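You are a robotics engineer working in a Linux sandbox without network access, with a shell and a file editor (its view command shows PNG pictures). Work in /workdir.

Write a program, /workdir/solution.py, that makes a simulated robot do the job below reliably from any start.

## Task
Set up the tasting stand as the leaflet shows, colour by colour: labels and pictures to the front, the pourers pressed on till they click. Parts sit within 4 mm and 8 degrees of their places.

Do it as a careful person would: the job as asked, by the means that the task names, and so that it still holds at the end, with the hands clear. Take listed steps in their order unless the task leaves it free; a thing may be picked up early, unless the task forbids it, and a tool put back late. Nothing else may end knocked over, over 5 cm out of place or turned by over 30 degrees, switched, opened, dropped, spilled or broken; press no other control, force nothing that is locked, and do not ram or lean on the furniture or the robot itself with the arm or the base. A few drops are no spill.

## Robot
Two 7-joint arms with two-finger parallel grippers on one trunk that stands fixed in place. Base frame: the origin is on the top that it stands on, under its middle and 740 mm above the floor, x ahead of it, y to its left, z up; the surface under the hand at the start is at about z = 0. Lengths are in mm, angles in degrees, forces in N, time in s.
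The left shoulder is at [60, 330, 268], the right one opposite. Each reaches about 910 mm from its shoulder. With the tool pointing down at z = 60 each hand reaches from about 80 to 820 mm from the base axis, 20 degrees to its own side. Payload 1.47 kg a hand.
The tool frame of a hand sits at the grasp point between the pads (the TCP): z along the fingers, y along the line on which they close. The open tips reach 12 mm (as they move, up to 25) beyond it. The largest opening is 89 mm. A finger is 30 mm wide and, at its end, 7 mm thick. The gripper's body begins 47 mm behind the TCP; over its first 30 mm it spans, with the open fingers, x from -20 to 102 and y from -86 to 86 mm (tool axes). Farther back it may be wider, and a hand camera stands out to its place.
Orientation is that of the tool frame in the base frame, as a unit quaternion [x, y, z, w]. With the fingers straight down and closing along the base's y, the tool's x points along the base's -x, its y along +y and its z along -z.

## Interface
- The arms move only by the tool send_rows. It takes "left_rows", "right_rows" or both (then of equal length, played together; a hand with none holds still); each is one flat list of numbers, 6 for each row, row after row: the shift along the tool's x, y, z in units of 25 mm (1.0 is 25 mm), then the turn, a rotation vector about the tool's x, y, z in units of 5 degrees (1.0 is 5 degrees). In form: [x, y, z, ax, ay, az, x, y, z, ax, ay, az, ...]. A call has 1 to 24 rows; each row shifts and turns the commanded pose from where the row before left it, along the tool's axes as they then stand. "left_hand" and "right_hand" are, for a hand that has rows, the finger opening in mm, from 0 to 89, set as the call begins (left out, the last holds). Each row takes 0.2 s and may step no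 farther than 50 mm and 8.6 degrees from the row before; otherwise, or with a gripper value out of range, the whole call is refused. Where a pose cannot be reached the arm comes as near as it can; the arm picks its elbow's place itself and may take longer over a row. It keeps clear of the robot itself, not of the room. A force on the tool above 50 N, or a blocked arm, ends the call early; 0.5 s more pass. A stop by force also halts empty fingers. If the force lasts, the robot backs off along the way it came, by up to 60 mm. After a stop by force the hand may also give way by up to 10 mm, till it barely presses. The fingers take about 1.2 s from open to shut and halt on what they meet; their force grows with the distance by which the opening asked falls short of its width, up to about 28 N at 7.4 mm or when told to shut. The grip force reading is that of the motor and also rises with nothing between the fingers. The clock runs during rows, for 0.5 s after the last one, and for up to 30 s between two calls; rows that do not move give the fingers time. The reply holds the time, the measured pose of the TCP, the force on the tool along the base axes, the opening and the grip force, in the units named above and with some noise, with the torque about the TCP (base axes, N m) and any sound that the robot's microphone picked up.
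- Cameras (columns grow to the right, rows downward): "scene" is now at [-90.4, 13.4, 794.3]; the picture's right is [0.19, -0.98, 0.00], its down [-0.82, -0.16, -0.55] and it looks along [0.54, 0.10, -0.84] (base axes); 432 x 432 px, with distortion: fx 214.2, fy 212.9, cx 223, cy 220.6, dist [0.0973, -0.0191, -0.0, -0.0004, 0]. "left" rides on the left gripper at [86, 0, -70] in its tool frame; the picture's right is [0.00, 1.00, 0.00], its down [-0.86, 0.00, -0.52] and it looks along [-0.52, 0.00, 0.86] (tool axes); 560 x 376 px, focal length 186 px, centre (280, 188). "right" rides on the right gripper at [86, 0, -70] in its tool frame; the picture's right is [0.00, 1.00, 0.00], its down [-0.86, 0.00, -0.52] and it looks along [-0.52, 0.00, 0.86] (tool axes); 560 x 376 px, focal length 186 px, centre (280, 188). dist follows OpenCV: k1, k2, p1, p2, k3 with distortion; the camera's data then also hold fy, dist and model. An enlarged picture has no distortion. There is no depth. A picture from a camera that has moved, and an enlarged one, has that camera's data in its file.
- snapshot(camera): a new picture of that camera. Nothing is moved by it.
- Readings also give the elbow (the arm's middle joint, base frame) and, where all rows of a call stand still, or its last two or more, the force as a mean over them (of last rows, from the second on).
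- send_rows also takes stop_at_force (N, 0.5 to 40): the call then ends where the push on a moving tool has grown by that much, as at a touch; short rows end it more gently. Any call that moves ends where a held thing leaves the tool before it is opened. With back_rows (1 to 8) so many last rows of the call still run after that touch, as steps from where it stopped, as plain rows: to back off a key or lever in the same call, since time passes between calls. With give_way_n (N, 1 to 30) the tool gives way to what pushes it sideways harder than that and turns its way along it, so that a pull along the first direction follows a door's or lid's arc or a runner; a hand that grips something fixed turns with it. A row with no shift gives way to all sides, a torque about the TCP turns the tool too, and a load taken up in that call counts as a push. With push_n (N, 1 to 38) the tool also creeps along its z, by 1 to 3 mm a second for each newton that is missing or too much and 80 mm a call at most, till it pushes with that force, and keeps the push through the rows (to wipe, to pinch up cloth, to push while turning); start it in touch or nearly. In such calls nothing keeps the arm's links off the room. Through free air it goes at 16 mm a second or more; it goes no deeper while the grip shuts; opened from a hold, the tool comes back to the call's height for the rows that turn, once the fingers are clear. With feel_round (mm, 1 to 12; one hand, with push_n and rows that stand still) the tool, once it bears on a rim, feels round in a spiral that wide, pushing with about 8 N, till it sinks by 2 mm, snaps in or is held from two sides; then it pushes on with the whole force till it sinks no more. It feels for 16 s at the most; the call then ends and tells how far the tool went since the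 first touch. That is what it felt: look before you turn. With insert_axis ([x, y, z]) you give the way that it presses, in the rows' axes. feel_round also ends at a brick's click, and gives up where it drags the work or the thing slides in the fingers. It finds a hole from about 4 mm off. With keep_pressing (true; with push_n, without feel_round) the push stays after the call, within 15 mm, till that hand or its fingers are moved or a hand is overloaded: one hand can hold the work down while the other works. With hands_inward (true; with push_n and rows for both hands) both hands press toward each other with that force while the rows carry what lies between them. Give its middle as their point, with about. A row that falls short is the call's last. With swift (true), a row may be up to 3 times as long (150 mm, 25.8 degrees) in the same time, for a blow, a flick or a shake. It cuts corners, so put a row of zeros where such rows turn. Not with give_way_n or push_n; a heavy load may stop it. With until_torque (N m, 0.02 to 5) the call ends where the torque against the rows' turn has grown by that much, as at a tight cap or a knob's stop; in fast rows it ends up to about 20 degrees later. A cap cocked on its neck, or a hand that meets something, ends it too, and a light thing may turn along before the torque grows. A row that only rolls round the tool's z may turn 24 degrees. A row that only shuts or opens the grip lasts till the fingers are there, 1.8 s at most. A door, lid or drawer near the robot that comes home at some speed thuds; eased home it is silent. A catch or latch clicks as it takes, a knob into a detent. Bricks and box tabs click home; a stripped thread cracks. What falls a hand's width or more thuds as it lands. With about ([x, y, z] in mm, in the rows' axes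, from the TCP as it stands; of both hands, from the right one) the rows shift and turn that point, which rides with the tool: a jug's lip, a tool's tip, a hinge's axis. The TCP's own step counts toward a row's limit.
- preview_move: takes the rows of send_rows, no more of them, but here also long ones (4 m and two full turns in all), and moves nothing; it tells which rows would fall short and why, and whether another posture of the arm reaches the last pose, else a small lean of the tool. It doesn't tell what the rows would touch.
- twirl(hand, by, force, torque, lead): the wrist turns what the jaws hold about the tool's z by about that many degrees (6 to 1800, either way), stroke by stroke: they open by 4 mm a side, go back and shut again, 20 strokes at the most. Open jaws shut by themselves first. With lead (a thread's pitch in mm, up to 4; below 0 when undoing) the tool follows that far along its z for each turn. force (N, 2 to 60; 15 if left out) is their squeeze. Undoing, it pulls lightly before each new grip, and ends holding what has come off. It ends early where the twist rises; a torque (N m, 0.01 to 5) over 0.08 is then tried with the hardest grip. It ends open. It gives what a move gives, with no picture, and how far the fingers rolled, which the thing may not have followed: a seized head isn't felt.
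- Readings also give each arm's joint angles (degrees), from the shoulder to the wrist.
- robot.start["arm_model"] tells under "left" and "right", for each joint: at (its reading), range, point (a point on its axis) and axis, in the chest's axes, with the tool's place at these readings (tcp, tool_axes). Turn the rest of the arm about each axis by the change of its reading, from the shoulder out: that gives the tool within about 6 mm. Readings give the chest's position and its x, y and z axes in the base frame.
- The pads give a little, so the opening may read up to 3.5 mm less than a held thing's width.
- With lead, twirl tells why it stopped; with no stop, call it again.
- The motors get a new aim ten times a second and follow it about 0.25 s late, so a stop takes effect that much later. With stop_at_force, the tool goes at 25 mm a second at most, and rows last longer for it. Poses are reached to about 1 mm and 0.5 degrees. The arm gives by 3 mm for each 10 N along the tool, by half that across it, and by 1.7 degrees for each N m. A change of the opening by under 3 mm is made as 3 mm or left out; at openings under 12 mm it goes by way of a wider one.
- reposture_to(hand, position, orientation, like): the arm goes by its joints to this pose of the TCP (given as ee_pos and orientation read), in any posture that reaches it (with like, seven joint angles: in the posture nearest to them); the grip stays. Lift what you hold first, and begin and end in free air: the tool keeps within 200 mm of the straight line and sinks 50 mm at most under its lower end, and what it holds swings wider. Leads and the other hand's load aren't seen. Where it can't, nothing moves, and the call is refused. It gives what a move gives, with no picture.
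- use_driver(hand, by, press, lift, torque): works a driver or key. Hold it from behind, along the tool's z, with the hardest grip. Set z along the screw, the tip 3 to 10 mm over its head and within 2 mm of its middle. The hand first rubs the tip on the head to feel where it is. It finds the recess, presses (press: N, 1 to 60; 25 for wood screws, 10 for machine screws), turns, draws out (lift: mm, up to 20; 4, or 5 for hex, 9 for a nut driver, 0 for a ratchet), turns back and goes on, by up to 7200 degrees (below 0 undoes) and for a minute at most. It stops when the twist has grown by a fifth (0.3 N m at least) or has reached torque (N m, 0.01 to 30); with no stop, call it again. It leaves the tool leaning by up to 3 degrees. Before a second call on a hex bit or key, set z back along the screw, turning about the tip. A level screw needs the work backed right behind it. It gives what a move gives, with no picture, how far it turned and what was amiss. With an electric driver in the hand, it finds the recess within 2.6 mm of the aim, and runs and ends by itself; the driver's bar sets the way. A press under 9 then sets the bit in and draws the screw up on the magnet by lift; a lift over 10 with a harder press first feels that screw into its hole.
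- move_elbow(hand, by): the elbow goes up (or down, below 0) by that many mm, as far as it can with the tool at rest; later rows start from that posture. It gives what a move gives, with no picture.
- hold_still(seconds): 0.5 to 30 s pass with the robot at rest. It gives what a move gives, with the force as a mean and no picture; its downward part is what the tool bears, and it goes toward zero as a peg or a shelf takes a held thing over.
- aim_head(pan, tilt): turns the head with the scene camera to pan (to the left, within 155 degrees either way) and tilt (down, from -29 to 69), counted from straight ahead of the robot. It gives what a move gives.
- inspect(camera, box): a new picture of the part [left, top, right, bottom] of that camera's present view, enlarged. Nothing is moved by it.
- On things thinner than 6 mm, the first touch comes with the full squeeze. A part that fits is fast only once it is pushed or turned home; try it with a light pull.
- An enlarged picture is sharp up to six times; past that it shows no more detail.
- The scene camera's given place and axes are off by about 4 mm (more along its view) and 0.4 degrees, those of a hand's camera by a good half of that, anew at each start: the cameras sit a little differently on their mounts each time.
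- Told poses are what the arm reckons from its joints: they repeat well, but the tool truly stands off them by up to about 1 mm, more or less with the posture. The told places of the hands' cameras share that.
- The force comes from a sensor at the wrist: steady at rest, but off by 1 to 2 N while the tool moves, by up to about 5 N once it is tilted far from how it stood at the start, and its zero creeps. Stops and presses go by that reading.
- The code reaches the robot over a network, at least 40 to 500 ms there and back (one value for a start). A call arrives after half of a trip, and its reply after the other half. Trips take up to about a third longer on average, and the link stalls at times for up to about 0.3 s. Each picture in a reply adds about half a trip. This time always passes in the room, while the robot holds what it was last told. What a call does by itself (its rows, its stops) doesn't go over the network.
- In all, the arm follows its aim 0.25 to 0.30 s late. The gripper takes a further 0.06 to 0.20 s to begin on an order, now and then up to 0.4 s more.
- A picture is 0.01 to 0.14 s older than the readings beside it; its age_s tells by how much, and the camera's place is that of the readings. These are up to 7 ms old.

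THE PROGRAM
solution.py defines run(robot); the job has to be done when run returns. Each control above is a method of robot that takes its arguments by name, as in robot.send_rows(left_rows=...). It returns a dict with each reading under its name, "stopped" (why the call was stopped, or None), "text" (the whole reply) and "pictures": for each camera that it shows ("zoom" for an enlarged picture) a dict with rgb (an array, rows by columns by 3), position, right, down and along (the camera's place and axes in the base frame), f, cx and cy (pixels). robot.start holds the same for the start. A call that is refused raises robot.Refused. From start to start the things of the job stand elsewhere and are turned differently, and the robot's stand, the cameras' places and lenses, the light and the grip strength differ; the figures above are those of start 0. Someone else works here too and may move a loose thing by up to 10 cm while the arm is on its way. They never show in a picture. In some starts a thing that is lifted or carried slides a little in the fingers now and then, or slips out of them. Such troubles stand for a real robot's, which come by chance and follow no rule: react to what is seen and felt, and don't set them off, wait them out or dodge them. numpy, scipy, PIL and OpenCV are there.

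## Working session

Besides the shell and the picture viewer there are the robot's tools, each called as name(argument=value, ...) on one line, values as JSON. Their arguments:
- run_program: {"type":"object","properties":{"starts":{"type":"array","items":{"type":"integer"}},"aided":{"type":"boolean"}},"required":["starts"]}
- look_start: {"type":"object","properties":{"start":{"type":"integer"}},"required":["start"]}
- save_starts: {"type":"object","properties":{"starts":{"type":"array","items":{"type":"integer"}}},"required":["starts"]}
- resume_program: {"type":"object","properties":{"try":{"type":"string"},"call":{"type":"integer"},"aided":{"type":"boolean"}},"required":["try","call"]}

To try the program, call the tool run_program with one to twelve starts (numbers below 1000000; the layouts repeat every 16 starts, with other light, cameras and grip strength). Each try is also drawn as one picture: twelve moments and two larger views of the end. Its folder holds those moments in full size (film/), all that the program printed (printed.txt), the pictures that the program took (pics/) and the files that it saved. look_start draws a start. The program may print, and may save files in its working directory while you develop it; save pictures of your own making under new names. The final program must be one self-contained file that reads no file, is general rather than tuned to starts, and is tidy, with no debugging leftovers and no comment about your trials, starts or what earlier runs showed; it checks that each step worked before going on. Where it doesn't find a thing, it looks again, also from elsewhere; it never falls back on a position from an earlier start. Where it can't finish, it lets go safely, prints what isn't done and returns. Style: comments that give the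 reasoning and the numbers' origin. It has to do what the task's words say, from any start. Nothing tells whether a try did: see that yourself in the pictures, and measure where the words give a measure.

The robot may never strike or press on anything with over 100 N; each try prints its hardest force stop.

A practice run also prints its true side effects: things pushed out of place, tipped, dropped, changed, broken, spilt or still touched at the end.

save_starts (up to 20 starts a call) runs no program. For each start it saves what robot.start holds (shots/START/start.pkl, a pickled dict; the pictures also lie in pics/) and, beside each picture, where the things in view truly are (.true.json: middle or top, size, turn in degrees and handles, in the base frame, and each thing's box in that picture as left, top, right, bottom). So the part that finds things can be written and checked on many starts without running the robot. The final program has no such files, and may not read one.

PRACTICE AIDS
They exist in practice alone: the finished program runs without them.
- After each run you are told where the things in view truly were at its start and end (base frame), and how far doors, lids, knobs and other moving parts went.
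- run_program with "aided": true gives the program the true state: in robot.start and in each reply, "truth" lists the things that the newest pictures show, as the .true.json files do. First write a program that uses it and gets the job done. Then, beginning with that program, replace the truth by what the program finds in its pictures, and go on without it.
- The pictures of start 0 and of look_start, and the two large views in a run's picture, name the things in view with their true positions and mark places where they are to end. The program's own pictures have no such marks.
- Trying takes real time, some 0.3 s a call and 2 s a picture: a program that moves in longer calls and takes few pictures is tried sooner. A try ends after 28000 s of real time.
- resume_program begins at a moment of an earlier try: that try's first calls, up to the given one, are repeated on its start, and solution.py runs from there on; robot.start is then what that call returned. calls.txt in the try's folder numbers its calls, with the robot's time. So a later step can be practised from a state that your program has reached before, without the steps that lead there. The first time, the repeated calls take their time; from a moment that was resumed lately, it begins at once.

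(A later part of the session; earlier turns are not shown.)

```bash
cd /workdir && cat src/e_find.py src/g_body.py
```

```text
# ------------------------------------------------------------------------ finding things

def find_room(views, guess):
    """The room's pose, from the blue window frame on the wall behind the table."""
    face = shift(x=-FRAME_DEPTH) @ spin("z", -90)      # its x runs toward the side wall
    (right, left), low, high = FRAME_SPAN, FRAME_FOOT, FRAME_FOOT + FRAME_WIDTH
    patches = [panel(face, (-left, -right), (low, high), 14),
               panel(face, (-left, FRAME_WIDTH - left), (high, 480), 14),
               panel(face, (-right - FRAME_WIDTH, -right), (high, 480), 14),
               panel(face, (-left, -right), (low - 28, low), 14, layer=1),
               panel(face, (-right, 28 - right), (low, 400), 14, layer=1),
               panel(face, (-left - 28, -left), (low, 400), 14, layer=1)]
    layers = [(view.shows("navy") - 0.2 * view.seen, -view.shows("navy")) for view in views]
    match = Match(patches, views, layers)
    middle = shift(y=(left + right) / 2)                # turned about this, it settles sooner
    poses = guess @ middle @ on_table(grid(range(-45, 61, 15), range(-120, 121, 30),
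                                           range(-8, 9, 2)))
    pose, score = search(lambda poses: match(poses @ inverse(middle)), poses, (15, 20, 0, 0, 0, 1.5))
    return pose @ inverse(middle), score


def fit_room(views, world):
    """The room's exact pose, from the table's two free edges and the feet of the two walls."""
    depth, width = TABLE_SIZE
    rim = trace(np.array([(0, 0, 0), (-depth, 0, 0), (-depth, width, 0), (0, width, 0.0)]), 6)
    free = (rim[:, 0] < 1 - depth) | (rim[:, 1] > width - 1)
    screens = [world.leaflet_solid(), TRUNK]

    def probes_at(pose, reach):
        return [EdgeProbe(view, pose, rim[chosen], reach, material, screens)
                for view in views for chosen, material in ((free, "grey"), (~free, None))]

    return fit_edges(probes_at, world.room, (20, 20, 0, 0, 0, 2), (36, 18, 9),
                     shift(-depth / 2, width / 2))


def find_leaflet(views):
    """The leaflet's pose, from where the brown drawings lie on its white page."""
    page = LEAFLET_PAGE
    drawings = (((59, 196), (27, 109)), ((-80, 35), (28, 80)), ((-185, -112), (180, 213)))
    margins = (((-208, 208), (2, 16)), ((-208, -198), (16, 300)), ((199, 208), (16, 300)),
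               ((47, 56), (16, 140)), ((56, 199), (113, 145)), ((-198, -96), (75, 105)),
               ((-198, -100), (140, 168)), ((-198, -100), (224, 245)))
    patches = [panel(page, *spans, 11) for spans in drawings]
    patches += [panel(page, *spans, 11, layer=1) for spans in margins]
    inks = [view.seen - view.shows("grey") for view in views]
    match = Match(patches, views, [(ink - 0.3 * view.seen, -1.3 * ink)
                                   for view, ink in zip(views, inks)])
    # It stands somewhere ahead, with its page more or less toward the robot.
    places = grid(range(420, 780, 16), range(-400, 401, 16), range(-50, 51, 5))
    poses = spin("z", places[:, 2]) @ shift(places[:, 0], places[:, 1]) @ spin("z", -90)
    return search(match, poses, (12, 12, 0, 0, 0, 3))


def table_places(room, step, turns):
    """Level poses all over the table."""
    return room @ on_table(grid(np.arange(-step / 2, -TABLE_SIZE[0], -step),
                                np.arange(step / 2, TABLE_SIZE[1], step), turns))


def stand_openings(bevel, z):
    shapes = ((POCKET_Y, oblong(POCKET_HALF + bevel, POCKET_HALF + bevel, z)),
              (WELL_Y, ring(WELL_RADIUS + bevel, z)),
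              (SLOT_Y, oblong(SLOT_HALF[0] + bevel, SLOT_HALF[1] + bevel, z)))
    return [loop + (x, y, 0) for x in COLUMNS for y, loop in shapes]


def fit_stand(views, pose, screens=(), reaches=(6, 3), seats=()):
    """Fits the rim of the stand's top, and the upper and lower edges of its openings' bevels."""
    upper = stand_openings(BEVEL, STAND_TOP) + [oblong(*STAND_HALF, STAND_TOP)]
    upper = np.concatenate([trace(loop, 4) for loop in upper])
    lower = np.concatenate([trace(loop, 4) for loop in stand_openings(0, STAND_TOP - BEVEL)])
    bevels = np.cross((0, 0, 1), lower[:, 3:]) + (0, 0, 1)

    def probes_at(pose, reach):
        probes = []
        for view in views:
            sights = unit(carry(inverse(pose), [view.eye]) - lower[:, :3])
            lines = np.r_[upper, lower[(sights * bevels).sum(1) > 0.6]]
            probes.append(EdgeProbe(view, pose, lines, reach, screens=screens))
        return probes

    return fit_edges(probes_at, pose, (10, 10, 0, 0, 0, 5), reaches, seats=seats)


def find_stand(views, room):
    """The stand's rough pose: an oak top with four coloured discs and a row of dark pockets."""
    x, y = STAND_HALF
    patches = [lid(STAND_TOP, (-x, x), span, 19) for span in ((-y, WELL_Y - 22), (WELL_Y + 22, y))]
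    for column in COLUMNS:
        across = (column - 14, column + 14)
        patches += [lid(WELL_FLOOR + 4, across, (WELL_Y - 14, WELL_Y + 14), 9, layer=1),
                    lid(STAND_TOP, across, (POCKET_Y - 17, POCKET_Y + 3), 10, layer=2),
                    lid(STAND_TOP, across, (-POCKET_Y - 3, -POCKET_Y + 17), 10, layer=3)]
    layers = []
    for view in views:
        coloured = sum(view.shows(colour) for colour in COLOURS)
        shade = (np.median(view.light) - view.light) * view.shows("oak")
        layers.append((view.shows("oak") - 0.5 * view.shows("grey"),
                       4 * coloured - 2 * view.seen, 2 * shade, -2 * shade))
    rough = Match([np.concatenate(patches)[::5]], views, layers)
    poses = table_places(room, 22, range(0, 180, 10))
    poses = poses[np.argsort(-rough(poses))[:4]]
    return search(Match(patches, views, layers), np.r_[poses, poses @ spin("z", 180)],
                  (10, 10, 0, 0, 0, 5), keep=8)


def read_columns(views, stand):
    """Which colour belongs in which column, from the discs in the wells."""
    def amount(colour, column):
        disc = carry(stand, ring(8, WELL_FLOOR, 8) + (column, WELL_Y, 0))
        return sum(view.at(view.shows(colour), disc).mean() for view in views)

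    order = max(itertools.permutations(COLOURS), key=lambda order: sum(map(amount, order, COLUMNS)))
    return dict(zip(order, COLUMNS))


def find_boards(views, room):
    """The two pine boards that the parts come on."""
    x, y = BOARD_HALF
    patches = [lid(BOARD_TOP, (-x, x), (-y, y), 12)]
    layers = [[view.shows("pine") - 1.2 * view.shows("grey") - 0.1 * view.shows("oak")]
              for view in views]
    match = Match(patches, views, layers)
    poses = table_places(room, 30, range(0, 180, 15))
    scores = Match([patches[0][::7]], views, layers)(poses)
    rim = trace(oblong(x, y, BOARD_TOP), 4)
    boards = []
    for _ in range(2):
        rough, _ = search(match, poses[np.argsort(-scores)[:10]], (12, 12, 0, 0, 0, 6))
        boards.append(fit_edges(lambda pose, reach: [EdgeProbe(view, pose, rim, reach) for view in views],
                                rough, (10, 10, 0, 0, 0, 5), (12, 6, 4))[0])
        scores[length(poses[:, :2, 3] - rough[:2, 3]) < 2 * y] = -np.inf
    return boards


def open_table(view, world, known=()):
    """Where a view shows the table top, less all that has a part's colours without being one."""
    table = carry(world.room, grid((6 - TABLE_SIZE[0], 30), (-30, TABLE_SIZE[1] - 6), [0]))
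    x, y = STAND_HALF
    decoys = [corners(TRUNK), carry(world.leaflet @ LEAFLET_PAGE, grid((-205, 205), [0], (18, 305))),
              carry(world.stand, grid((-x, x), (-y - 1, -y + 1), (4, STAND_TOP - 4)))]
    decoys += [carry(world.stand, loop) for loop in stand_openings(3, STAND_TOP)]
    decoys += [piece for part in known for piece in part.pieces(3)]
    return view.seen * view.outline([table]) * (1 - view.outline(decoys))


def colour_layers(view, colour, world, without):
    """Layers for the skin of a part of this colour, and last the mask that they are cut to.

    Another colour says nothing: that part may stand in front.
    """
    known = [part for part in world.parts if part.pose is not None and part not in without
             and colour in (part.colour, "black")]
    mask, own = open_table(view, world, known), view.shows(colour)
    bare = (view.shows("grey") + view.shows("pine") + view.shows("oak")) * (1 - own)
    return np.array([(own - 0.35 * bare) * mask, -0.5 * own * mask, mask])


def colour_spots(views, layers, colour, world):
    """Up to twelve places over which several views show a colour."""
    spots = table_places(world.room, 8, [0])[:, :3, 3]
    spots[:, 2] = world.floor(spots)
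    points = spots + grid([0], [0], (10, 18) if colour == "black" else (8, 24, 42, 90))[:, None]
    steep = [(4 * unit(view.eye - spots)[:, 2] - 1.6).clip(0, 1) for view in views]
    hits = np.array([weight * view.at(cv2.blur(view.shows(colour) * stack[-1], (11, 11)), points)
                     for view, stack, weight in zip(views, layers, steep)])
    chances = sum(weight * view.at(stack[-1], points)
                  for view, stack, weight in zip(views, layers, steep))
    votes = ((hits.sum(0) - hits.max(0)) / (chances - 0.5).clip(1)).max(0)
    if colour == "black":       # a shadow is long or wide, a pourer isn't
        votes -= 1.7 * cv2.blur(votes.reshape(-1, round(TABLE_SIZE[1] / 8)), (9, 9)).ravel()
    votes[distance(world.fixtures() + FEET, spots) < 10] = 0
    found = []
    while len(found) < 12 and votes.max() > 0.12:
        found.append(spots[votes.argmax()])
        votes[length(spots - found[-1]) < 36] = 0
    return found


def settle(part, match, world, spot):
    """For each way a part can stand or lie near a spot, the pose that suits its colour best."""
    def resting(middles):
        return part.lowered(middles @ shift(z=-part.height / 2), world.floor)

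    found = []
    for tip in (np.eye(4), *part.rests):
        level = abs(tip[2, 2]) > 0.9
        places = grid((-16, -8, 0, 8, 16), (-16, -8, 0, 8, 16),
                      range(0, max(part.symmetry, 1) if level else 360, 20))
        middle, _ = search(lambda middles: match(resting(middles)),
                           shift(*spot[:2]) @ on_table(places) @ tip,
                           (5, 5, 0, 0, 0, 9), keep=1 if level else 2)
        found.append(resting(middle))
    return found


def fit_part(part, views, pose, screens, freedom=None, reaches=(6, 3, 2), axes=np.eye(4)):
    """A part's exact pose near a rough one, from its outlines, and the share of them that fits."""
    if freedom is None:
        freedom = (6, 6, 1, 0, 0, 12) if lean(pose) < 1 else (6, 6, 4, 6, 6, 12)
    pivot = shift(z=part.height / 2)
    pivot[:3, :3] = pose[:3, :3].T @ axes[:3, :3]
    return fit_edges(lambda pose, reach: [probe for view in views
                                          for probe in part.probes(view, pose, reach, screens)],
                     pose, freedom, reaches, pivot)


def pin_down(part, views, layers, world, spot, hints=()):
    """The best pose for a part near a spot, and its merit.

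    That is the share of its outlines that fits, lessened if little of its colour shows.
    """
    match = Match(part.skin, views, layers, loose=True)
    guesses = settle(part, match, world, spot)
    guesses = [guess for guess, score in zip(guesses, match(np.array(guesses))) if score > 0]
    guesses += hints
    if not guesses:
        part.debug = 0, 0
        return np.eye(4), 0.0
    # Colour alone hardly tells which end is which, nor how a square body is turned.
    end_over_end = shift(z=part.skin_top) @ spin("y", 180)
    guesses += [part.lowered(guess @ end_over_end @ spin("z", 180), world.floor)
                for guess in guesses if abs(lean(guess) - 90) < 6]
    if part.symmetry and lean(guesses[0]) < 1:
        guesses += list(guesses[0] @ spin("z", (-30, -15, 15, 30, 45)))
    poses, shares = zip(*[fit_part(part, views, guess, world.screens([part])) for guess in guesses])
    colours = match(np.array(poses))
    best = np.argmax(np.array(shares) + 0.3 * colours / np.abs(colours).max().clip(1))
    covered = Match(part.skin, views, [(stack[-1], 0 * stack[-1]) for stack in layers], loose=True)
    filled = colours[best] / (covered(poses[best][None])[0] + 300)
    part.debug = shares[best], filled
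    return poses[best], shares[best] * np.clip(filled / 0.15, 0, 1)


def print_on(label, pose, views, screens):
    """How much print shows where a label would be in this pose; NaN if no view tells.

    Print changes from line to line, whereas glare and mirror images are broad or run
    lengthwise. The measure is the mean change for each mm up the face.
    """
    points = carry(pose, label)
    middle = points.mean((0, 1))
    facing = [-pose[:3, 1] @ unit(view.eye - middle)
              * (view.sees(points[::4, ::4].reshape(-1, 3), screens).mean() > 0.9) for view in views]
    if max(facing) < 0.25:
        return np.nan
    view = views[np.argmax(facing)]
    face = cv2.remap(view.contrast, view.pixels(points).astype("f4"), None, cv2.INTER_LINEAR)
    return np.median(length(np.diff(cv2.blur(face, (3, 1)), axis=1)).clip(0, 0.1).mean(1))


def colour_share(part, views, world):
    """How much of a part's place has its colour, in the best view; NaN if none shows it well."""
    patches = np.concatenate(part.skin)
    patches = patches[patches[:, 6] == 0]
    points, normals = carry(part.pose, patches[:, :3]), unit(patches[:, 3:6]) @ part.pose[:3, :3].T
    shares = []
    for view in views:
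        if length(view.eye - part.middle) < 2.2 * view.lens[0, 0]:      # 2.2 mm to a pixel
            facing = points[(normals * unit(view.eye - points)).sum(1) > 0.3]
            seen = view.sees(facing, world.screens([part]))
            if seen.sum() > 4 + len(facing) / 2:
                shares.append(view.at(view.shows(part.colour), facing[seen]).mean())
    return max(shares, default=np.nan)


def find_parts(views, world, wanted):
    """Gives the wanted parts their rough poses, or None where they don't show."""
    for part in wanted:
        part.pose = None
    for colour in (*COLOURS, "black"):
        missing = [part for part in wanted if part.colour == colour]
        if not missing:
            continue
        layers = {view: colour_layers(view, colour, world, missing) for view in views}
        offers = {type(part): [] for part in missing}
        for spot in colour_spots(views, layers.values(), colour, world):
            near = [view for view in views if view.sees(spot[None] + (0, 0, 20), world.screens())[0]]
            near = sorted(near, key=lambda view: length(view.eye - spot))[:4]
            for kind in offers if len(near) > 1 else ():
                offer = kind(colour)
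                offer.pose, merit = pin_down(offer, near, [layers[view] for view in near], world, spot)
                offers[kind].append((merit, offer))
        for part, (merit, offer) in share_out(missing, offers).items():
            part.pose = offer.pose
            part.debug = merit, *offer.debug


def share_out(parts, offers):
    """An offer for as many parts as can have one, such that no two fill the same space."""
    def in_order(order):
        chosen = {}
        for part in order:
            taken = [solid for _, offer in chosen.values() for solid in offer.solids()]
            free = [(merit, offer) for merit, offer in offers[type(part)] if merit > 0.22
                    and (not taken or distance(taken, offer.middle[None])[0] > 8)]
            if free:
                chosen[part] = max(free, key=lambda entry: entry[0])
        return chosen

    return max(map(in_order, itertools.permutations(parts)),
               key=lambda chosen: sum(merit - 0.2 for merit, _ in chosen.values()))


# ------------------------------------------------------------------- the robot as a whole

class Body:
    """Both arms with their cameras. One works at a time; the other waits out of the way."""

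    def __init__(self, robot, world):
        self.link, self.world = Link(robot), world
        self.arms = [Arm(self.link, "left"), Arm(self.link, "right")]
        self.cameras = {arm: Camera(arm) for arm in self.arms}
        self.working = None

    def other(self, arm):
        return self.arms[arm is self.arms[0]]

    def either(self, first):
        return [first, self.other(first)]

    def rest_posture(self, arm):
        """Raised over its own shoulder, turned as far as the furniture asks for."""
        postures = grid(range(-10, 91, 20), (-8, 8), [0], [42], [0], [65], [0])
        postures[:, 6] = np.clip(arm.joints[6], -90, 90)
        gaps = arm.travel_gap(self.world.solids(), postures)
        return postures[np.argmax(gaps.clip(None, 40) - 0.05 * np.abs(postures[:, 0]))]

    def obstacles(self, arm, without=()):
        other = self.other(arm)
        posture = other.joints if self.working is arm else self.rest_posture(other)
        return self.world.solids(without=(arm.load, *without)) + other.solids(posture)

    def rest(self, arm):
        other = self.other(arm)
        arm.travel(self.world.solids() + other.solids(other.joints), self.rest_posture(arm))

    def withdraw(self):
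        """Takes the hands clear of the work."""
        if self.working:
            self.working.rise()
            self.rest(self.working)

    def travel(self, arm, posture):
        if self.working is not arm:
            self.rest(self.other(arm))
            self.working = arm
        arm.travel(self.obstacles(arm), posture)

    def aim(self, arms, target, eyes, prices):
        """Points a camera at the target from the cheapest eye in reach, and returns it.

        The arms are given in the order of preference.
        """
        away = eyes - target
        facing = (shift(*eyes.T) @ spin("z", bearing(away[:, 1], away[:, 0]))
                  @ spin("y", 180 + bearing(length(away[:, :2]), away[:, 2])))
        # The fingers fill the picture's lower part, so the target goes above its middle.
        rolls = spin("z", np.arange(0, 360, 30)) @ spin("x", -14) @ inverse(CAMERA_MOUNT)
        tools = (facing[:, None] @ rolls).reshape(-1, 4, 4)
        prices = np.repeat(prices, len(rolls)) + ((180 - lean(tools)) / 75) ** 2
        order = np.argsort(prices)[:600]
        offers = []
        for arm in arms:
            solids, hand = self.obstacles(arm), arm.hand(FULL_OPEN)
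            # Fingers that are half shut reach 12 mm farther.
            clear = gap_of_balls(solids, tools[order], hand) > TRAVEL_GAP + 12
            best, own = np.inf, []
            for i in order[clear][:150]:
                if prices[i] > best:
                    break
                posture, cost = arm.reach(solids, tools[i:i + 1], hand)
                if cost < np.inf:
                    best = min(best, prices[i] + cost)
                    own.append((prices[i] + cost + 2 * arms.index(arm), arm, posture))
            offers += sorted(own, key=lambda offer: offer[0])[:3]
            if best < 3:
                break
        for _, arm, posture in sorted(offers, key=lambda offer: offer[0]):
            try:
                self.travel(arm, posture)
            except NoWay as setback:
                log(setback)
                continue
            return self.cameras[arm]
        raise NoWay("no camera can be brought to look there")

    def look_from(self, arms, target, direction, slope, reach):
        """Aims from about that compass direction, slope and distance, with a free sight."""
        changes = grid(range(-180, 180, 20), (-24, -12, 0, 12, 24), (1, 1.25, 1.6))
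        slopes = (slope + changes[:, 1]).clip(20, 88)
        rays = spin("z", direction + changes[:, 0]) @ spin("y", -slopes)
        eyes = target + rays[:, :3, 0] * reach * changes[:, 2:]
        prices = (changes[:, 0] / 40) ** 2 + (changes[:, 1] / 18) ** 2 + 3 * (changes[:, 2] - 1)
        itself = [part for part in self.world.parts
                  if part.pose is not None and length(part.middle - target) < 15]
        sight = target + (eyes - target)[:, None] * np.linspace(0.15, 0.9, 14)[:, None]
        prices += 3 * (1 - distance(self.world.solids(itself), sight).min(1) / 20).clip(0, 1.5)
        return self.aim(arms, target, eyes, prices)
```

```bash
cd /workdir && cat src/h_look.py src/i_hand.py
```

```text
# ------------------------------------------------------------------------------ looking

GOOD_FIT = 0.33     # outlines fit by 0.4 to 0.8 in the right pose, and by under 0.3 in thin air
STAND_FIT = 0.55    # the stand's edges are crisper: they fit by about 0.8
PRINTED = 0.045     # print_on gives 0.056 and more for a label, 0.036 at most for a plain face
# From where the table is looked over: a place on it, compass direction and slope.
SURVEY = {"left": ((-480, 900, 180, 66), (-250, 880, -90, 75), (-550, 880, -90, 75),
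                   (-560, 940, 90, 75), (-330, 940, 90, 75)),
          "right": ((-400, 300, -90, 75), (-480, 400, 180, 66), (-250, 380, 90, 75),
                    (-550, 380, 90, 75))}


class Lookout:
    """Finds things with the hand cameras, and keeps the world up to date."""

    def __init__(self, body):
        self.body, self.world = body, body.world

    def tour(self, arms, stops):
        """Yields the camera at each stop (target, direction, slope, distance) that is in reach."""
        for stop in stops:
            try:
                yield self.body.look_from(arms, *stop)
            except NoWay:
                continue

    def find_surroundings(self):
        """Finds the walls first, so that the arms can keep clear of them."""
        world, body = self.world, self.body
        views = []
        for arm, camera in body.cameras.items():
            views.append(View(camera, body.link.readings["pictures"][arm.side]))
            camera.learn_cast(views[-1:])
        world.leaflet, _ = find_leaflet(views)
        # The easel stands against the back wall; that does as the room for a look at the wall.
        world.room, world.doubt = world.leaflet @ spin("z", 90) @ shift(103, -575), 50
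        for arm, along in zip(body.arms[::-1], (350, 720)):
            eye, target = carry(world.room, [(-450, along, 440), (-100, along, 100)])
            eyes = eye + grid((-50, 0, 50), (-50, 0, 50), (0, 50))
            camera = body.aim([arm], target, eyes, length(eyes - eye) / 100)
            views.append(View(camera, camera.snapshot()))
        world.room, _ = find_room(views, world.room)
        world.room, world.doubt = fit_room(views, world)[0], 20

    def look_over_table(self, arm, turn=0):
        room = self.world.room
        stops = [(carry(room, [(x, y, 0)])[0], heading(room[:, 0]) + direction + turn, slope, 430)
                 for x, y, direction, slope in SURVEY[arm.side]]
        return [camera.wide_view() for camera in self.tour(self.body.either(arm), stops)]

    def look_round(self, place):
        """Wide views of a place on the table from three sides."""
        arm = self.body.working
        turn = heading(arm.shoulder - place) + RANDOM.uniform(-20, 20)
        stops = [(place * (1, 1, 0), turn + side, 64, 330) for side in (110, 0, -110)]
        return [camera.wide_view() for camera in self.tour(self.body.either(arm), stops)]

    def calibrate(self, arm, views):
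        """Learns how a camera sits on its hand, from views of the stand from several sides."""
        world, camera = self.world, self.body.cameras[arm]
        middle = carry(world.stand, [(0, 0, STAND_TOP)])[0]
        stops = [(middle, heading(arm.shoulder - middle) + turn, slope, 200)
                 for turn, slope in ((70, 60), (-70, 60), (180, 75))]
        views = [view for view in views if view.camera is camera]
        views += [camera.close_view(corners(world.stand_solid())) for _ in self.tour([arm], stops)]
        world.stand, _ = fit_stand(views, world.stand, world.screens()[1:], (6, 4, 3), [camera])

    def survey(self):
        """Finds the stand, the boards and the parts."""
        world, body = self.world, self.body
        views, cameras = [], list(body.cameras.values())
        for turn in (0, 45):
            views += [view for arm in body.arms for view in self.look_over_table(arm, turn)]
            for camera in cameras:
                camera.seat = np.eye(4)
                camera.learn_cast([view for view in views if view.camera is camera])
            world.room, world.doubt = fit_room(views, world)[0], 8
            world.stand, _ = find_stand(views, world.room)
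            world.stand, share = fit_stand(views, world.stand, (), (12, 8, 5, 4), cameras)
            log('survey stand', round(share, 2))
            if share > STAND_FIT:
                break
        else:
            raise Setback("the stand was not found")
        world.columns = read_columns(views, world.stand)
        world.boards = find_boards(views, world.room)
        find_parts(views, world, world.parts)
        tiles = np.reshape([part.middle for part in world.loose() if isinstance(part, Tile)], (-1, 3))
        racks = np.array([board @ spin("z", turn) for board in world.boards for turn in (0, 180)])
        off_rails = length(carry(inverse(racks), tiles)[..., :2] - RAILS.mean(0)).sum(1)
        world.rack, world.surveyed = racks[off_rails.argmin()], True
        for arm in body.arms[::-1]:
            self.calibrate(arm, views)

    def gone(self, views):
        """The parts whose colour these views don't show where they were."""
        shares = {part: colour_share(part, views, self.world)
                  for part in self.world.parts if part.pose is not None}
        log('gone', sorted((round(float(s), 2), str(p)) for p, s in shares.items() if s == s)[:3], sum(s == s for s in shares.values()))
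        return [part for part, share in shares.items() if share < 0.08]

    def glance(self, camera):
        """Makes sure that the loose things round the hand are still where they were."""
        gone = [part for part in self.gone([View(camera, camera.snapshot())]) if not part.column]
        if gone:
            raise Setback("; ".join(str(part.lose("has been moved")) for part in gone))

    def take_stock(self, views):
        """Finds the stand and the missing parts anew, as far as these views show them."""
        world = self.world
        top = carry(world.stand, grid(COLUMNS, (SLOT_Y, POCKET_Y), [STAND_TOP]))
        on_stand = [view for view in views if view.sees(top, ()).mean() > 0.7]
        if on_stand:
            _, before = fit_stand(on_stand, world.stand, world.screens()[1:])
            log('stock stand', round(before, 2))
            if before < STAND_FIT:
                pose, share = fit_stand(on_stand, find_stand(views, world.room)[0], (), (12, 8, 5, 3))
                if share > before + 0.1:
                    world.move_stand(pose)
        for part in self.gone(views):
            if not part.column:
                print(part.lose("has been moved"))
        find_parts(views, world, [part for part in world.parts if part.pose is None])

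    def search(self, wanted):
        """Looks for missing parts where they were last; for the wanted one all over the table."""
        for part in self.world.parts:
            place, part.last_place = part.last_place, None
            if part.pose is None and place is not None:
                self.take_stock(self.look_round(place))
        for arm in self.body.either(self.body.working):
            if wanted.pose is None:
                self.take_stock(self.look_over_table(arm, RANDOM.uniform(-60, 60)))
        if wanted.pose is None:
            raise Setback(f"the {wanted} was not found")

    def close_views(self, part, arm, directions, slope):
        stops = [(part.middle, direction, slope, 130 + 0.6 * part.height)
                 for direction in directions]
        return [camera.close_view(np.concatenate(part.pieces(22)))
                for camera in self.tour(self.body.either(arm), stops)]

    def study(self, part, arm):
        """Finds a part's exact pose, and its front, from two opposite sides."""
        world = self.world
        sides = heading(part.pose[:, 2]) + np.array([90, -90])
        if part.upright:        # over a corner, so that two faces show each time
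            sides = heading(part.pose[:, 1]) + 40 + np.arange(0, 360, part.symmetry or 10)
        side = sides[np.abs(wrap(sides - heading(arm.shoulder - part.middle) - 90)).argmin()]
        views = self.close_views(part, arm, (side, side + 180), 50 if part.upright else 58)
        layers = [colour_layers(view, part.colour, world, [part]) for view in views]
        hints = [part.pose] if world.column_under(part) else []
        pose, merit = pin_down(part, views, layers, world, part.middle, hints)
        log('study', part, round(merit, 2), part.debug)
        if merit < GOOD_FIT:
            raise part.lose("is not where it was")
        part.pose = pose
        if part.label is not None:
            self.find_front(part, arm, views)
        return views

    def find_front(self, part, arm, views):
        """Turns the part's pose till its -y side is the printed one, the right way up."""
        screens = self.world.screens([part])
        poses = part.pose @ spin("z", np.arange(0, 360, part.symmetry))
        untried = list(range(len(poses)))
        while True:
            prints = np.array([print_on(part.label, pose, views, screens) for pose in poses])
            log('prints', prints.round(3))
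            if (prints > PRINTED).any():
                break
            if not part.upright:    # it may lie on its front; that shows once it stands
                return
            if not untried:
                raise Setback(f"the front of the {part} doesn't show")
            side = max(untried, key=lambda side: np.nan_to_num(prints[side], nan=1))
            untried.remove(side)
            views += self.close_views(part, arm, [heading(-poses[side][:, 1])], 42)
        front = poses[np.nanargmax(prints)]
        if isinstance(part, Tile):
            log('header', print_on(part.header, front, views, screens))
            blank = print_on(part.header, front, views, screens) < 0.6 * PRINTED
            part.pose = front @ shift(z=part.height) @ spin("y", 180) if blank else front
        elif part.upright:
            part.pose = front

    def inspect(self):
        """Looks at the stand from the front. What isn't seen in its seat counts as loose again."""
        world = self.world
        arms = self.body.either(self.body.working)
        for half in (-70, 70):
            parts = [part for part in world.parts
                     if part.column and world.columns[part.column] * half > 0]
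            if not parts:
                continue
            stop = carry(world.stand, [(half, 0, 80)])[0], heading(-world.stand[:, 1]), 50, 250
            points = np.concatenate([piece for part in parts for piece in part.pieces(10)])
            for camera in self.tour(arms, [stop]):
                views = [camera.close_view(points)]
                for part in parts:
                    screens = world.screens([part])
                    pose, share = fit_part(part, views, part.pose, screens, (1, 1, 1, 0, 0, 2), (3, 2))
                    plain = part.label is not None and print_on(part.label, pose, views, screens) < 0.6 * PRINTED
                    log('inspect', part, round(share, 2), part.label is not None and round(float(print_on(part.label, pose, views, screens)), 3), round(float(colour_share(part, views, world)), 2))
                    if share < GOOD_FIT or plain:
                        print(f"the {part} doesn't look right in its seat")
                        part.column = None


# ----------------------------------------------------------------------------- handling

TOUCH = 4           # the force reading wavers by 1 to 2 N while the tool moves
SEATED = 2.0        # a part that ends higher than this over its seat's floor has caught on something
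HARDEST_PRESS = 40  # push fits take up to 35 N, and the robot stops itself at 50


def press(arm):
    """Pushes straight down, harder step by step, and eases off. Tells whether it clicked."""
    start, clicks = arm.tool, arm.link.clicks
    unloaded = arm.reading("force")[2]

    def push():
        return arm.reading("force")[2] - unloaded

    # The arm gives by 0.3 mm a newton, so a step adds 4 N. It also bends aside under the
    # load, and each step takes that back. A hand that sinks instead is sliding off.
    for _ in range(16):
        sunk = start[2, 3] - arm.tool[2, 3]
        if arm.link.clicks > clicks or push() > HARDEST_PRESS or sunk > 6:
            break
        if arm.slide(shift(z=-sunk - 1.3) @ start)["stopped"]:
            break
    arm.slide(shift(z=0.3 * push()) @ arm.tool)
    return arm.link.clicks > clicks


def press_home(body, pourer):
    """Presses a pourer that sits on its bottle, with the fingertips beside its spout."""
    opening, shoulder = 16, 22
    tools = pourer.pose @ ALL_ROUND @ shift(z=shoulder + fingertip(opening)) @ spin("y", 180)
    prices = tightness(hand_gap(body.world.things([pourer]), tools, opening))
    for arm in body.either(body.working):
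        obstacles, hand = body.obstacles(arm), hand_balls(opening)
        number, _ = best_place(arm, obstacles, tools, hand, prices)
        if number is not None:
            way = [raised(tools[number], HOVER), tools[number]]
            arm.set_fingers(opening)
            body.travel(arm, arm.reach(obstacles, way, hand)[0])
            arm.slide(raised(way[1], 10), step=5, stop_at_force=TOUCH)
            arm.slide(raised(way[1], -5), step=1.5, stop_at_force=TOUCH)
            pourer.clicked = press(arm)
            arm.slide(way[0], step=15)
            return


class Handling:
    """One transfer of a part by one hand, from the grasp to the release."""

    def __init__(self, lookout, part, plan):
        self.lookout, self.body, self.world = lookout, lookout.body, lookout.world
        self.part, self.plan, self.origin = part, plan, part.pose
        self.arm, self.camera = plan.arm, self.body.cameras[plan.arm]

    def view_of_part(self):
        return self.camera.close_view(np.concatenate(self.part.pieces(14)))

    def take(self, views):
        """Looks once more from just above the part, then grasps and lifts it."""
        part, plan, arm = self.part, self.plan, self.arm
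        screens = self.world.screens([part])
        arm.set_fingers(plan.opening)
        self.body.travel(arm, plan.posture)
        self.lookout.glance(self.camera)
        view = self.view_of_part()
        pose, share = fit_part(part, [view], part.pose, screens, (2, 2, 0.5, 0, 0, 2), (4, 2))
        log('hover', round(share, 2), untwist(inverse(part.pose) @ pose).round(1))
        if share < 0.8 * GOOD_FIT or length(pose[:3, 3] - part.pose[:3, 3]) > 3:
            raise part.lose("has been moved")
        views = [view] + [other for other in views if other.camera is self.camera]
        freedom = (1, 1, 0.5, 0, 0, 2) if part.upright else (1, 1, 1, 2, 2, 2)
        part.pose, _ = fit_part(part, views, part.pose, screens, freedom, (2, 2))
        pick = part.pose @ plan.grasp
        arm.slide(raised(pick, plan.rise - 15), step=8, rest=2)
        reply = arm.slide(pick, step=5, stop_at_force=2 * TOUCH)
        if reply["stopped"] and length(arm.tool[:3, 3] - pick[:3, 3]) > 3:
            raise Setback(f"the fingers met something on their way to the {part}")
        arm.set_fingers(max(plan.width - 9, 0))     # the full squeeze takes 7.4 mm
        # Shutting has squared the part up between the pads; its other errors remain.
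        error = untwist(inverse(arm.tool) @ pick) * (1, 0, 1, 0, 1, 0)
        arm.load, arm.hold = part, twist(error) @ inverse(plan.grasp)
        if not self.holds() or arm.opening > plan.width + 2.5:
            self.let_go()
            raise part.lose("was not between the fingers")
        arm.slide(raised(arm.tool, plan.rise), step=12)
        self.check_held()

    def holds(self):
        """The pads give by up to 3.5 mm; fingers that have shut further are empty."""
        return self.arm.opening > max(self.plan.width - 5.5, 2)

    def check_held(self):
        part, arm = self.part, self.arm
        part.pose = arm.tool @ arm.hold
        if not self.holds():
            arm.load = None
            raise part.lose("has slipped out of the fingers")

    def look_in_hand(self):
        """Notes where the part has got to, if it has slid down or tilted between the pads."""
        part, arm = self.part, self.arm
        self.check_held()
        views, axes = [self.view_of_part()], spin("z", heading(arm.tool[:, 1]) - 90)
        _, as_taken = fit_part(part, views, part.pose, [], (0.4, 0.3, 0.4, 0, 0.5, 0), (2, 2), axes)
        pose, share = fit_part(part, views, part.pose, [], (2, 0.3, 6, 0, 6, 0), (9, 4, 2), axes)
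        log('inhand', round(as_taken, 2), round(share, 2), untwist(inverse(part.pose) @ pose).round(1))
        if share > max(as_taken + 0.08, GOOD_FIT):
            part.pose, arm.hold = pose, inverse(arm.tool) @ pose

    def bring(self, goal):
        """Carries the part to just above a goal."""
        arm = self.arm
        place = goal @ inverse(arm.hold)
        way = [raised(place, HOVER), place]
        posture, cost = arm.reach(self.body.obstacles(arm), way, arm.hand())
        if cost == np.inf:
            raise NoWay(f"the place for the {self.part} is out of reach")
        self.body.travel(arm, posture)
        self.check_held()

    def lower(self, goal, depth):
        """Lowers the part till it touches; the last so many mm of its way are narrow."""
        arm = self.arm
        arm.slide(raised(goal @ inverse(arm.hold), depth + 22), step=10)
        self.look_in_hand()
        place = goal @ inverse(arm.hold)
        arm.slide(raised(place, depth + 6), step=4, rest=2)
        arm.slide(raised(place, -4), step=1.5, stop_at_force=TOUCH)
        self.check_held()

    def let_go(self):
        part, arm = self.part, self.arm
        part.pose, arm.load = arm.tool @ arm.hold, None
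        arm.set_fingers(min(self.plan.width + RELEASE, self.plan.opening))
        arm.slide(raised(arm.tool, HOVER + 15), step=15)

    def set_down(self, goal):
        self.bring(goal)
        self.lower(goal, 4)
        log('short', round(self.part.pose[2, 3] - goal[2, 3], 1))
        if self.part.pose[2, 3] - goal[2, 3] > 8:
            raise Setback(f"the {self.part} came down on something")
        self.let_go()

    def sight_seat(self, colour):
        """The goal in a column's seat, as the hand's camera sees it from just above."""
        world, part = self.world, self.part
        turn = spin("z", heading(self.plan.goal[:, 0]) - heading(world.stand[:, 0]))
        round_seat = carry(self.plan.goal, oblong(85, 70, STAND_TOP - part.seat[1]))
        pose, share = fit_stand([self.camera.close_view(round_seat)], world.stand, world.screens()[1:])
        log('stand', round(share, 2), untwist(inverse(world.stand) @ pose).round(1))
        if share < STAND_FIT:
            world.unsure = True
            raise Setback("the stand is not where it was")
        world.move_stand(pose)
        goal = world.seat(part, colour) @ (np.eye(4) if part.symmetry else turn)
        if isinstance(part, Pourer):
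            bottle = world.seated(Bottle, colour)
            pose, share = fit_part(bottle, [self.camera.close_view(bottle.pieces(15)[1])],
                                   bottle.pose, world.screens([bottle]), (1.5, 1.5, 0, 0, 0, 2), (3, 2))
            log('neck', round(share, 2), untwist(inverse(bottle.pose) @ pose).round(1))
            goal[:2, 3] = pose[:2, 3]
        return goal

    def is_down(self, goal):
        """Whether the part is on its seat's floor. It may seem high for having slid in the grip."""
        if self.part.pose[2, 3] - goal[2, 3] > SEATED:
            self.look_in_hand()
        log('short', round(self.part.pose[2, 3] - goal[2, 3], 1))
        return self.part.pose[2, 3] - goal[2, 3] <= SEATED

    def set_in(self, colour):
        """Puts the part into its seat in that colour's column, and looks whether it is there."""
        world, part, arm = self.world, self.part, self.arm
        clicks = arm.link.clicks
        self.bring(self.plan.goal)
        for _ in range(3):
            goal = self.sight_seat(colour)
            self.lower(goal, part.depth)
            if self.is_down(goal):
                break
            reply = arm.send(np.zeros((2, 6)), push_n=10, feel_round=4, insert_axis=(-arm.tool[2, :3]).tolist())
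            log('felt', [l for l in reply['text'].split('\n') if not l.startswith(('left', 'right', 'chest', 'head ', 'clock'))])
            self.check_held()
            if self.is_down(goal):
                break
            arm.slide(raised(goal @ inverse(arm.hold), HOVER), step=8)
            self.check_held()
        else:
            raise Setback(f"the {part} doesn't go into its seat")
        if isinstance(part, Pourer):
            part.clicked = arm.link.clicks > clicks or press(arm)
        self.let_go()
        part.pose = goal
        part.pose, share = fit_part(part, [self.view_of_part()], goal, world.screens([part]),
                                    (2, 2, 1, 0, 0, 3), (3, 2))
        log('placed', round(share, 2), untwist(inverse(goal) @ part.pose).round(1))
        if share > GOOD_FIT and part.clicked == isinstance(part, Pourer):
            part.column = world.column_under(part)

    def back_out(self):
        """Frees the hand after a setback. What it still holds goes back where it came from."""
        part, arm = self.part, self.arm
        for way_out in (lambda: self.set_down(self.origin), self.set_down_here):
            try:
                arm.rise()
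                if arm.load:
                    self.check_held()
                    way_out()
                break
            except Setback as setback:
                print(setback)
        # A part that has slipped out right over its goal has most likely dropped into it.
        if part.pose is None and length(part.last_place[:2] - self.plan.goal[:2, 3]) < 6:
            part.pose = self.plan.goal

    def set_down_here(self):
        arm = self.arm
        arm.slide(shift(z=-arm.tool[2, 3]) @ arm.tool, step=5, stop_at_force=TOUCH)
        self.let_go()
        print(self.part.lose("had to be let go"))
```

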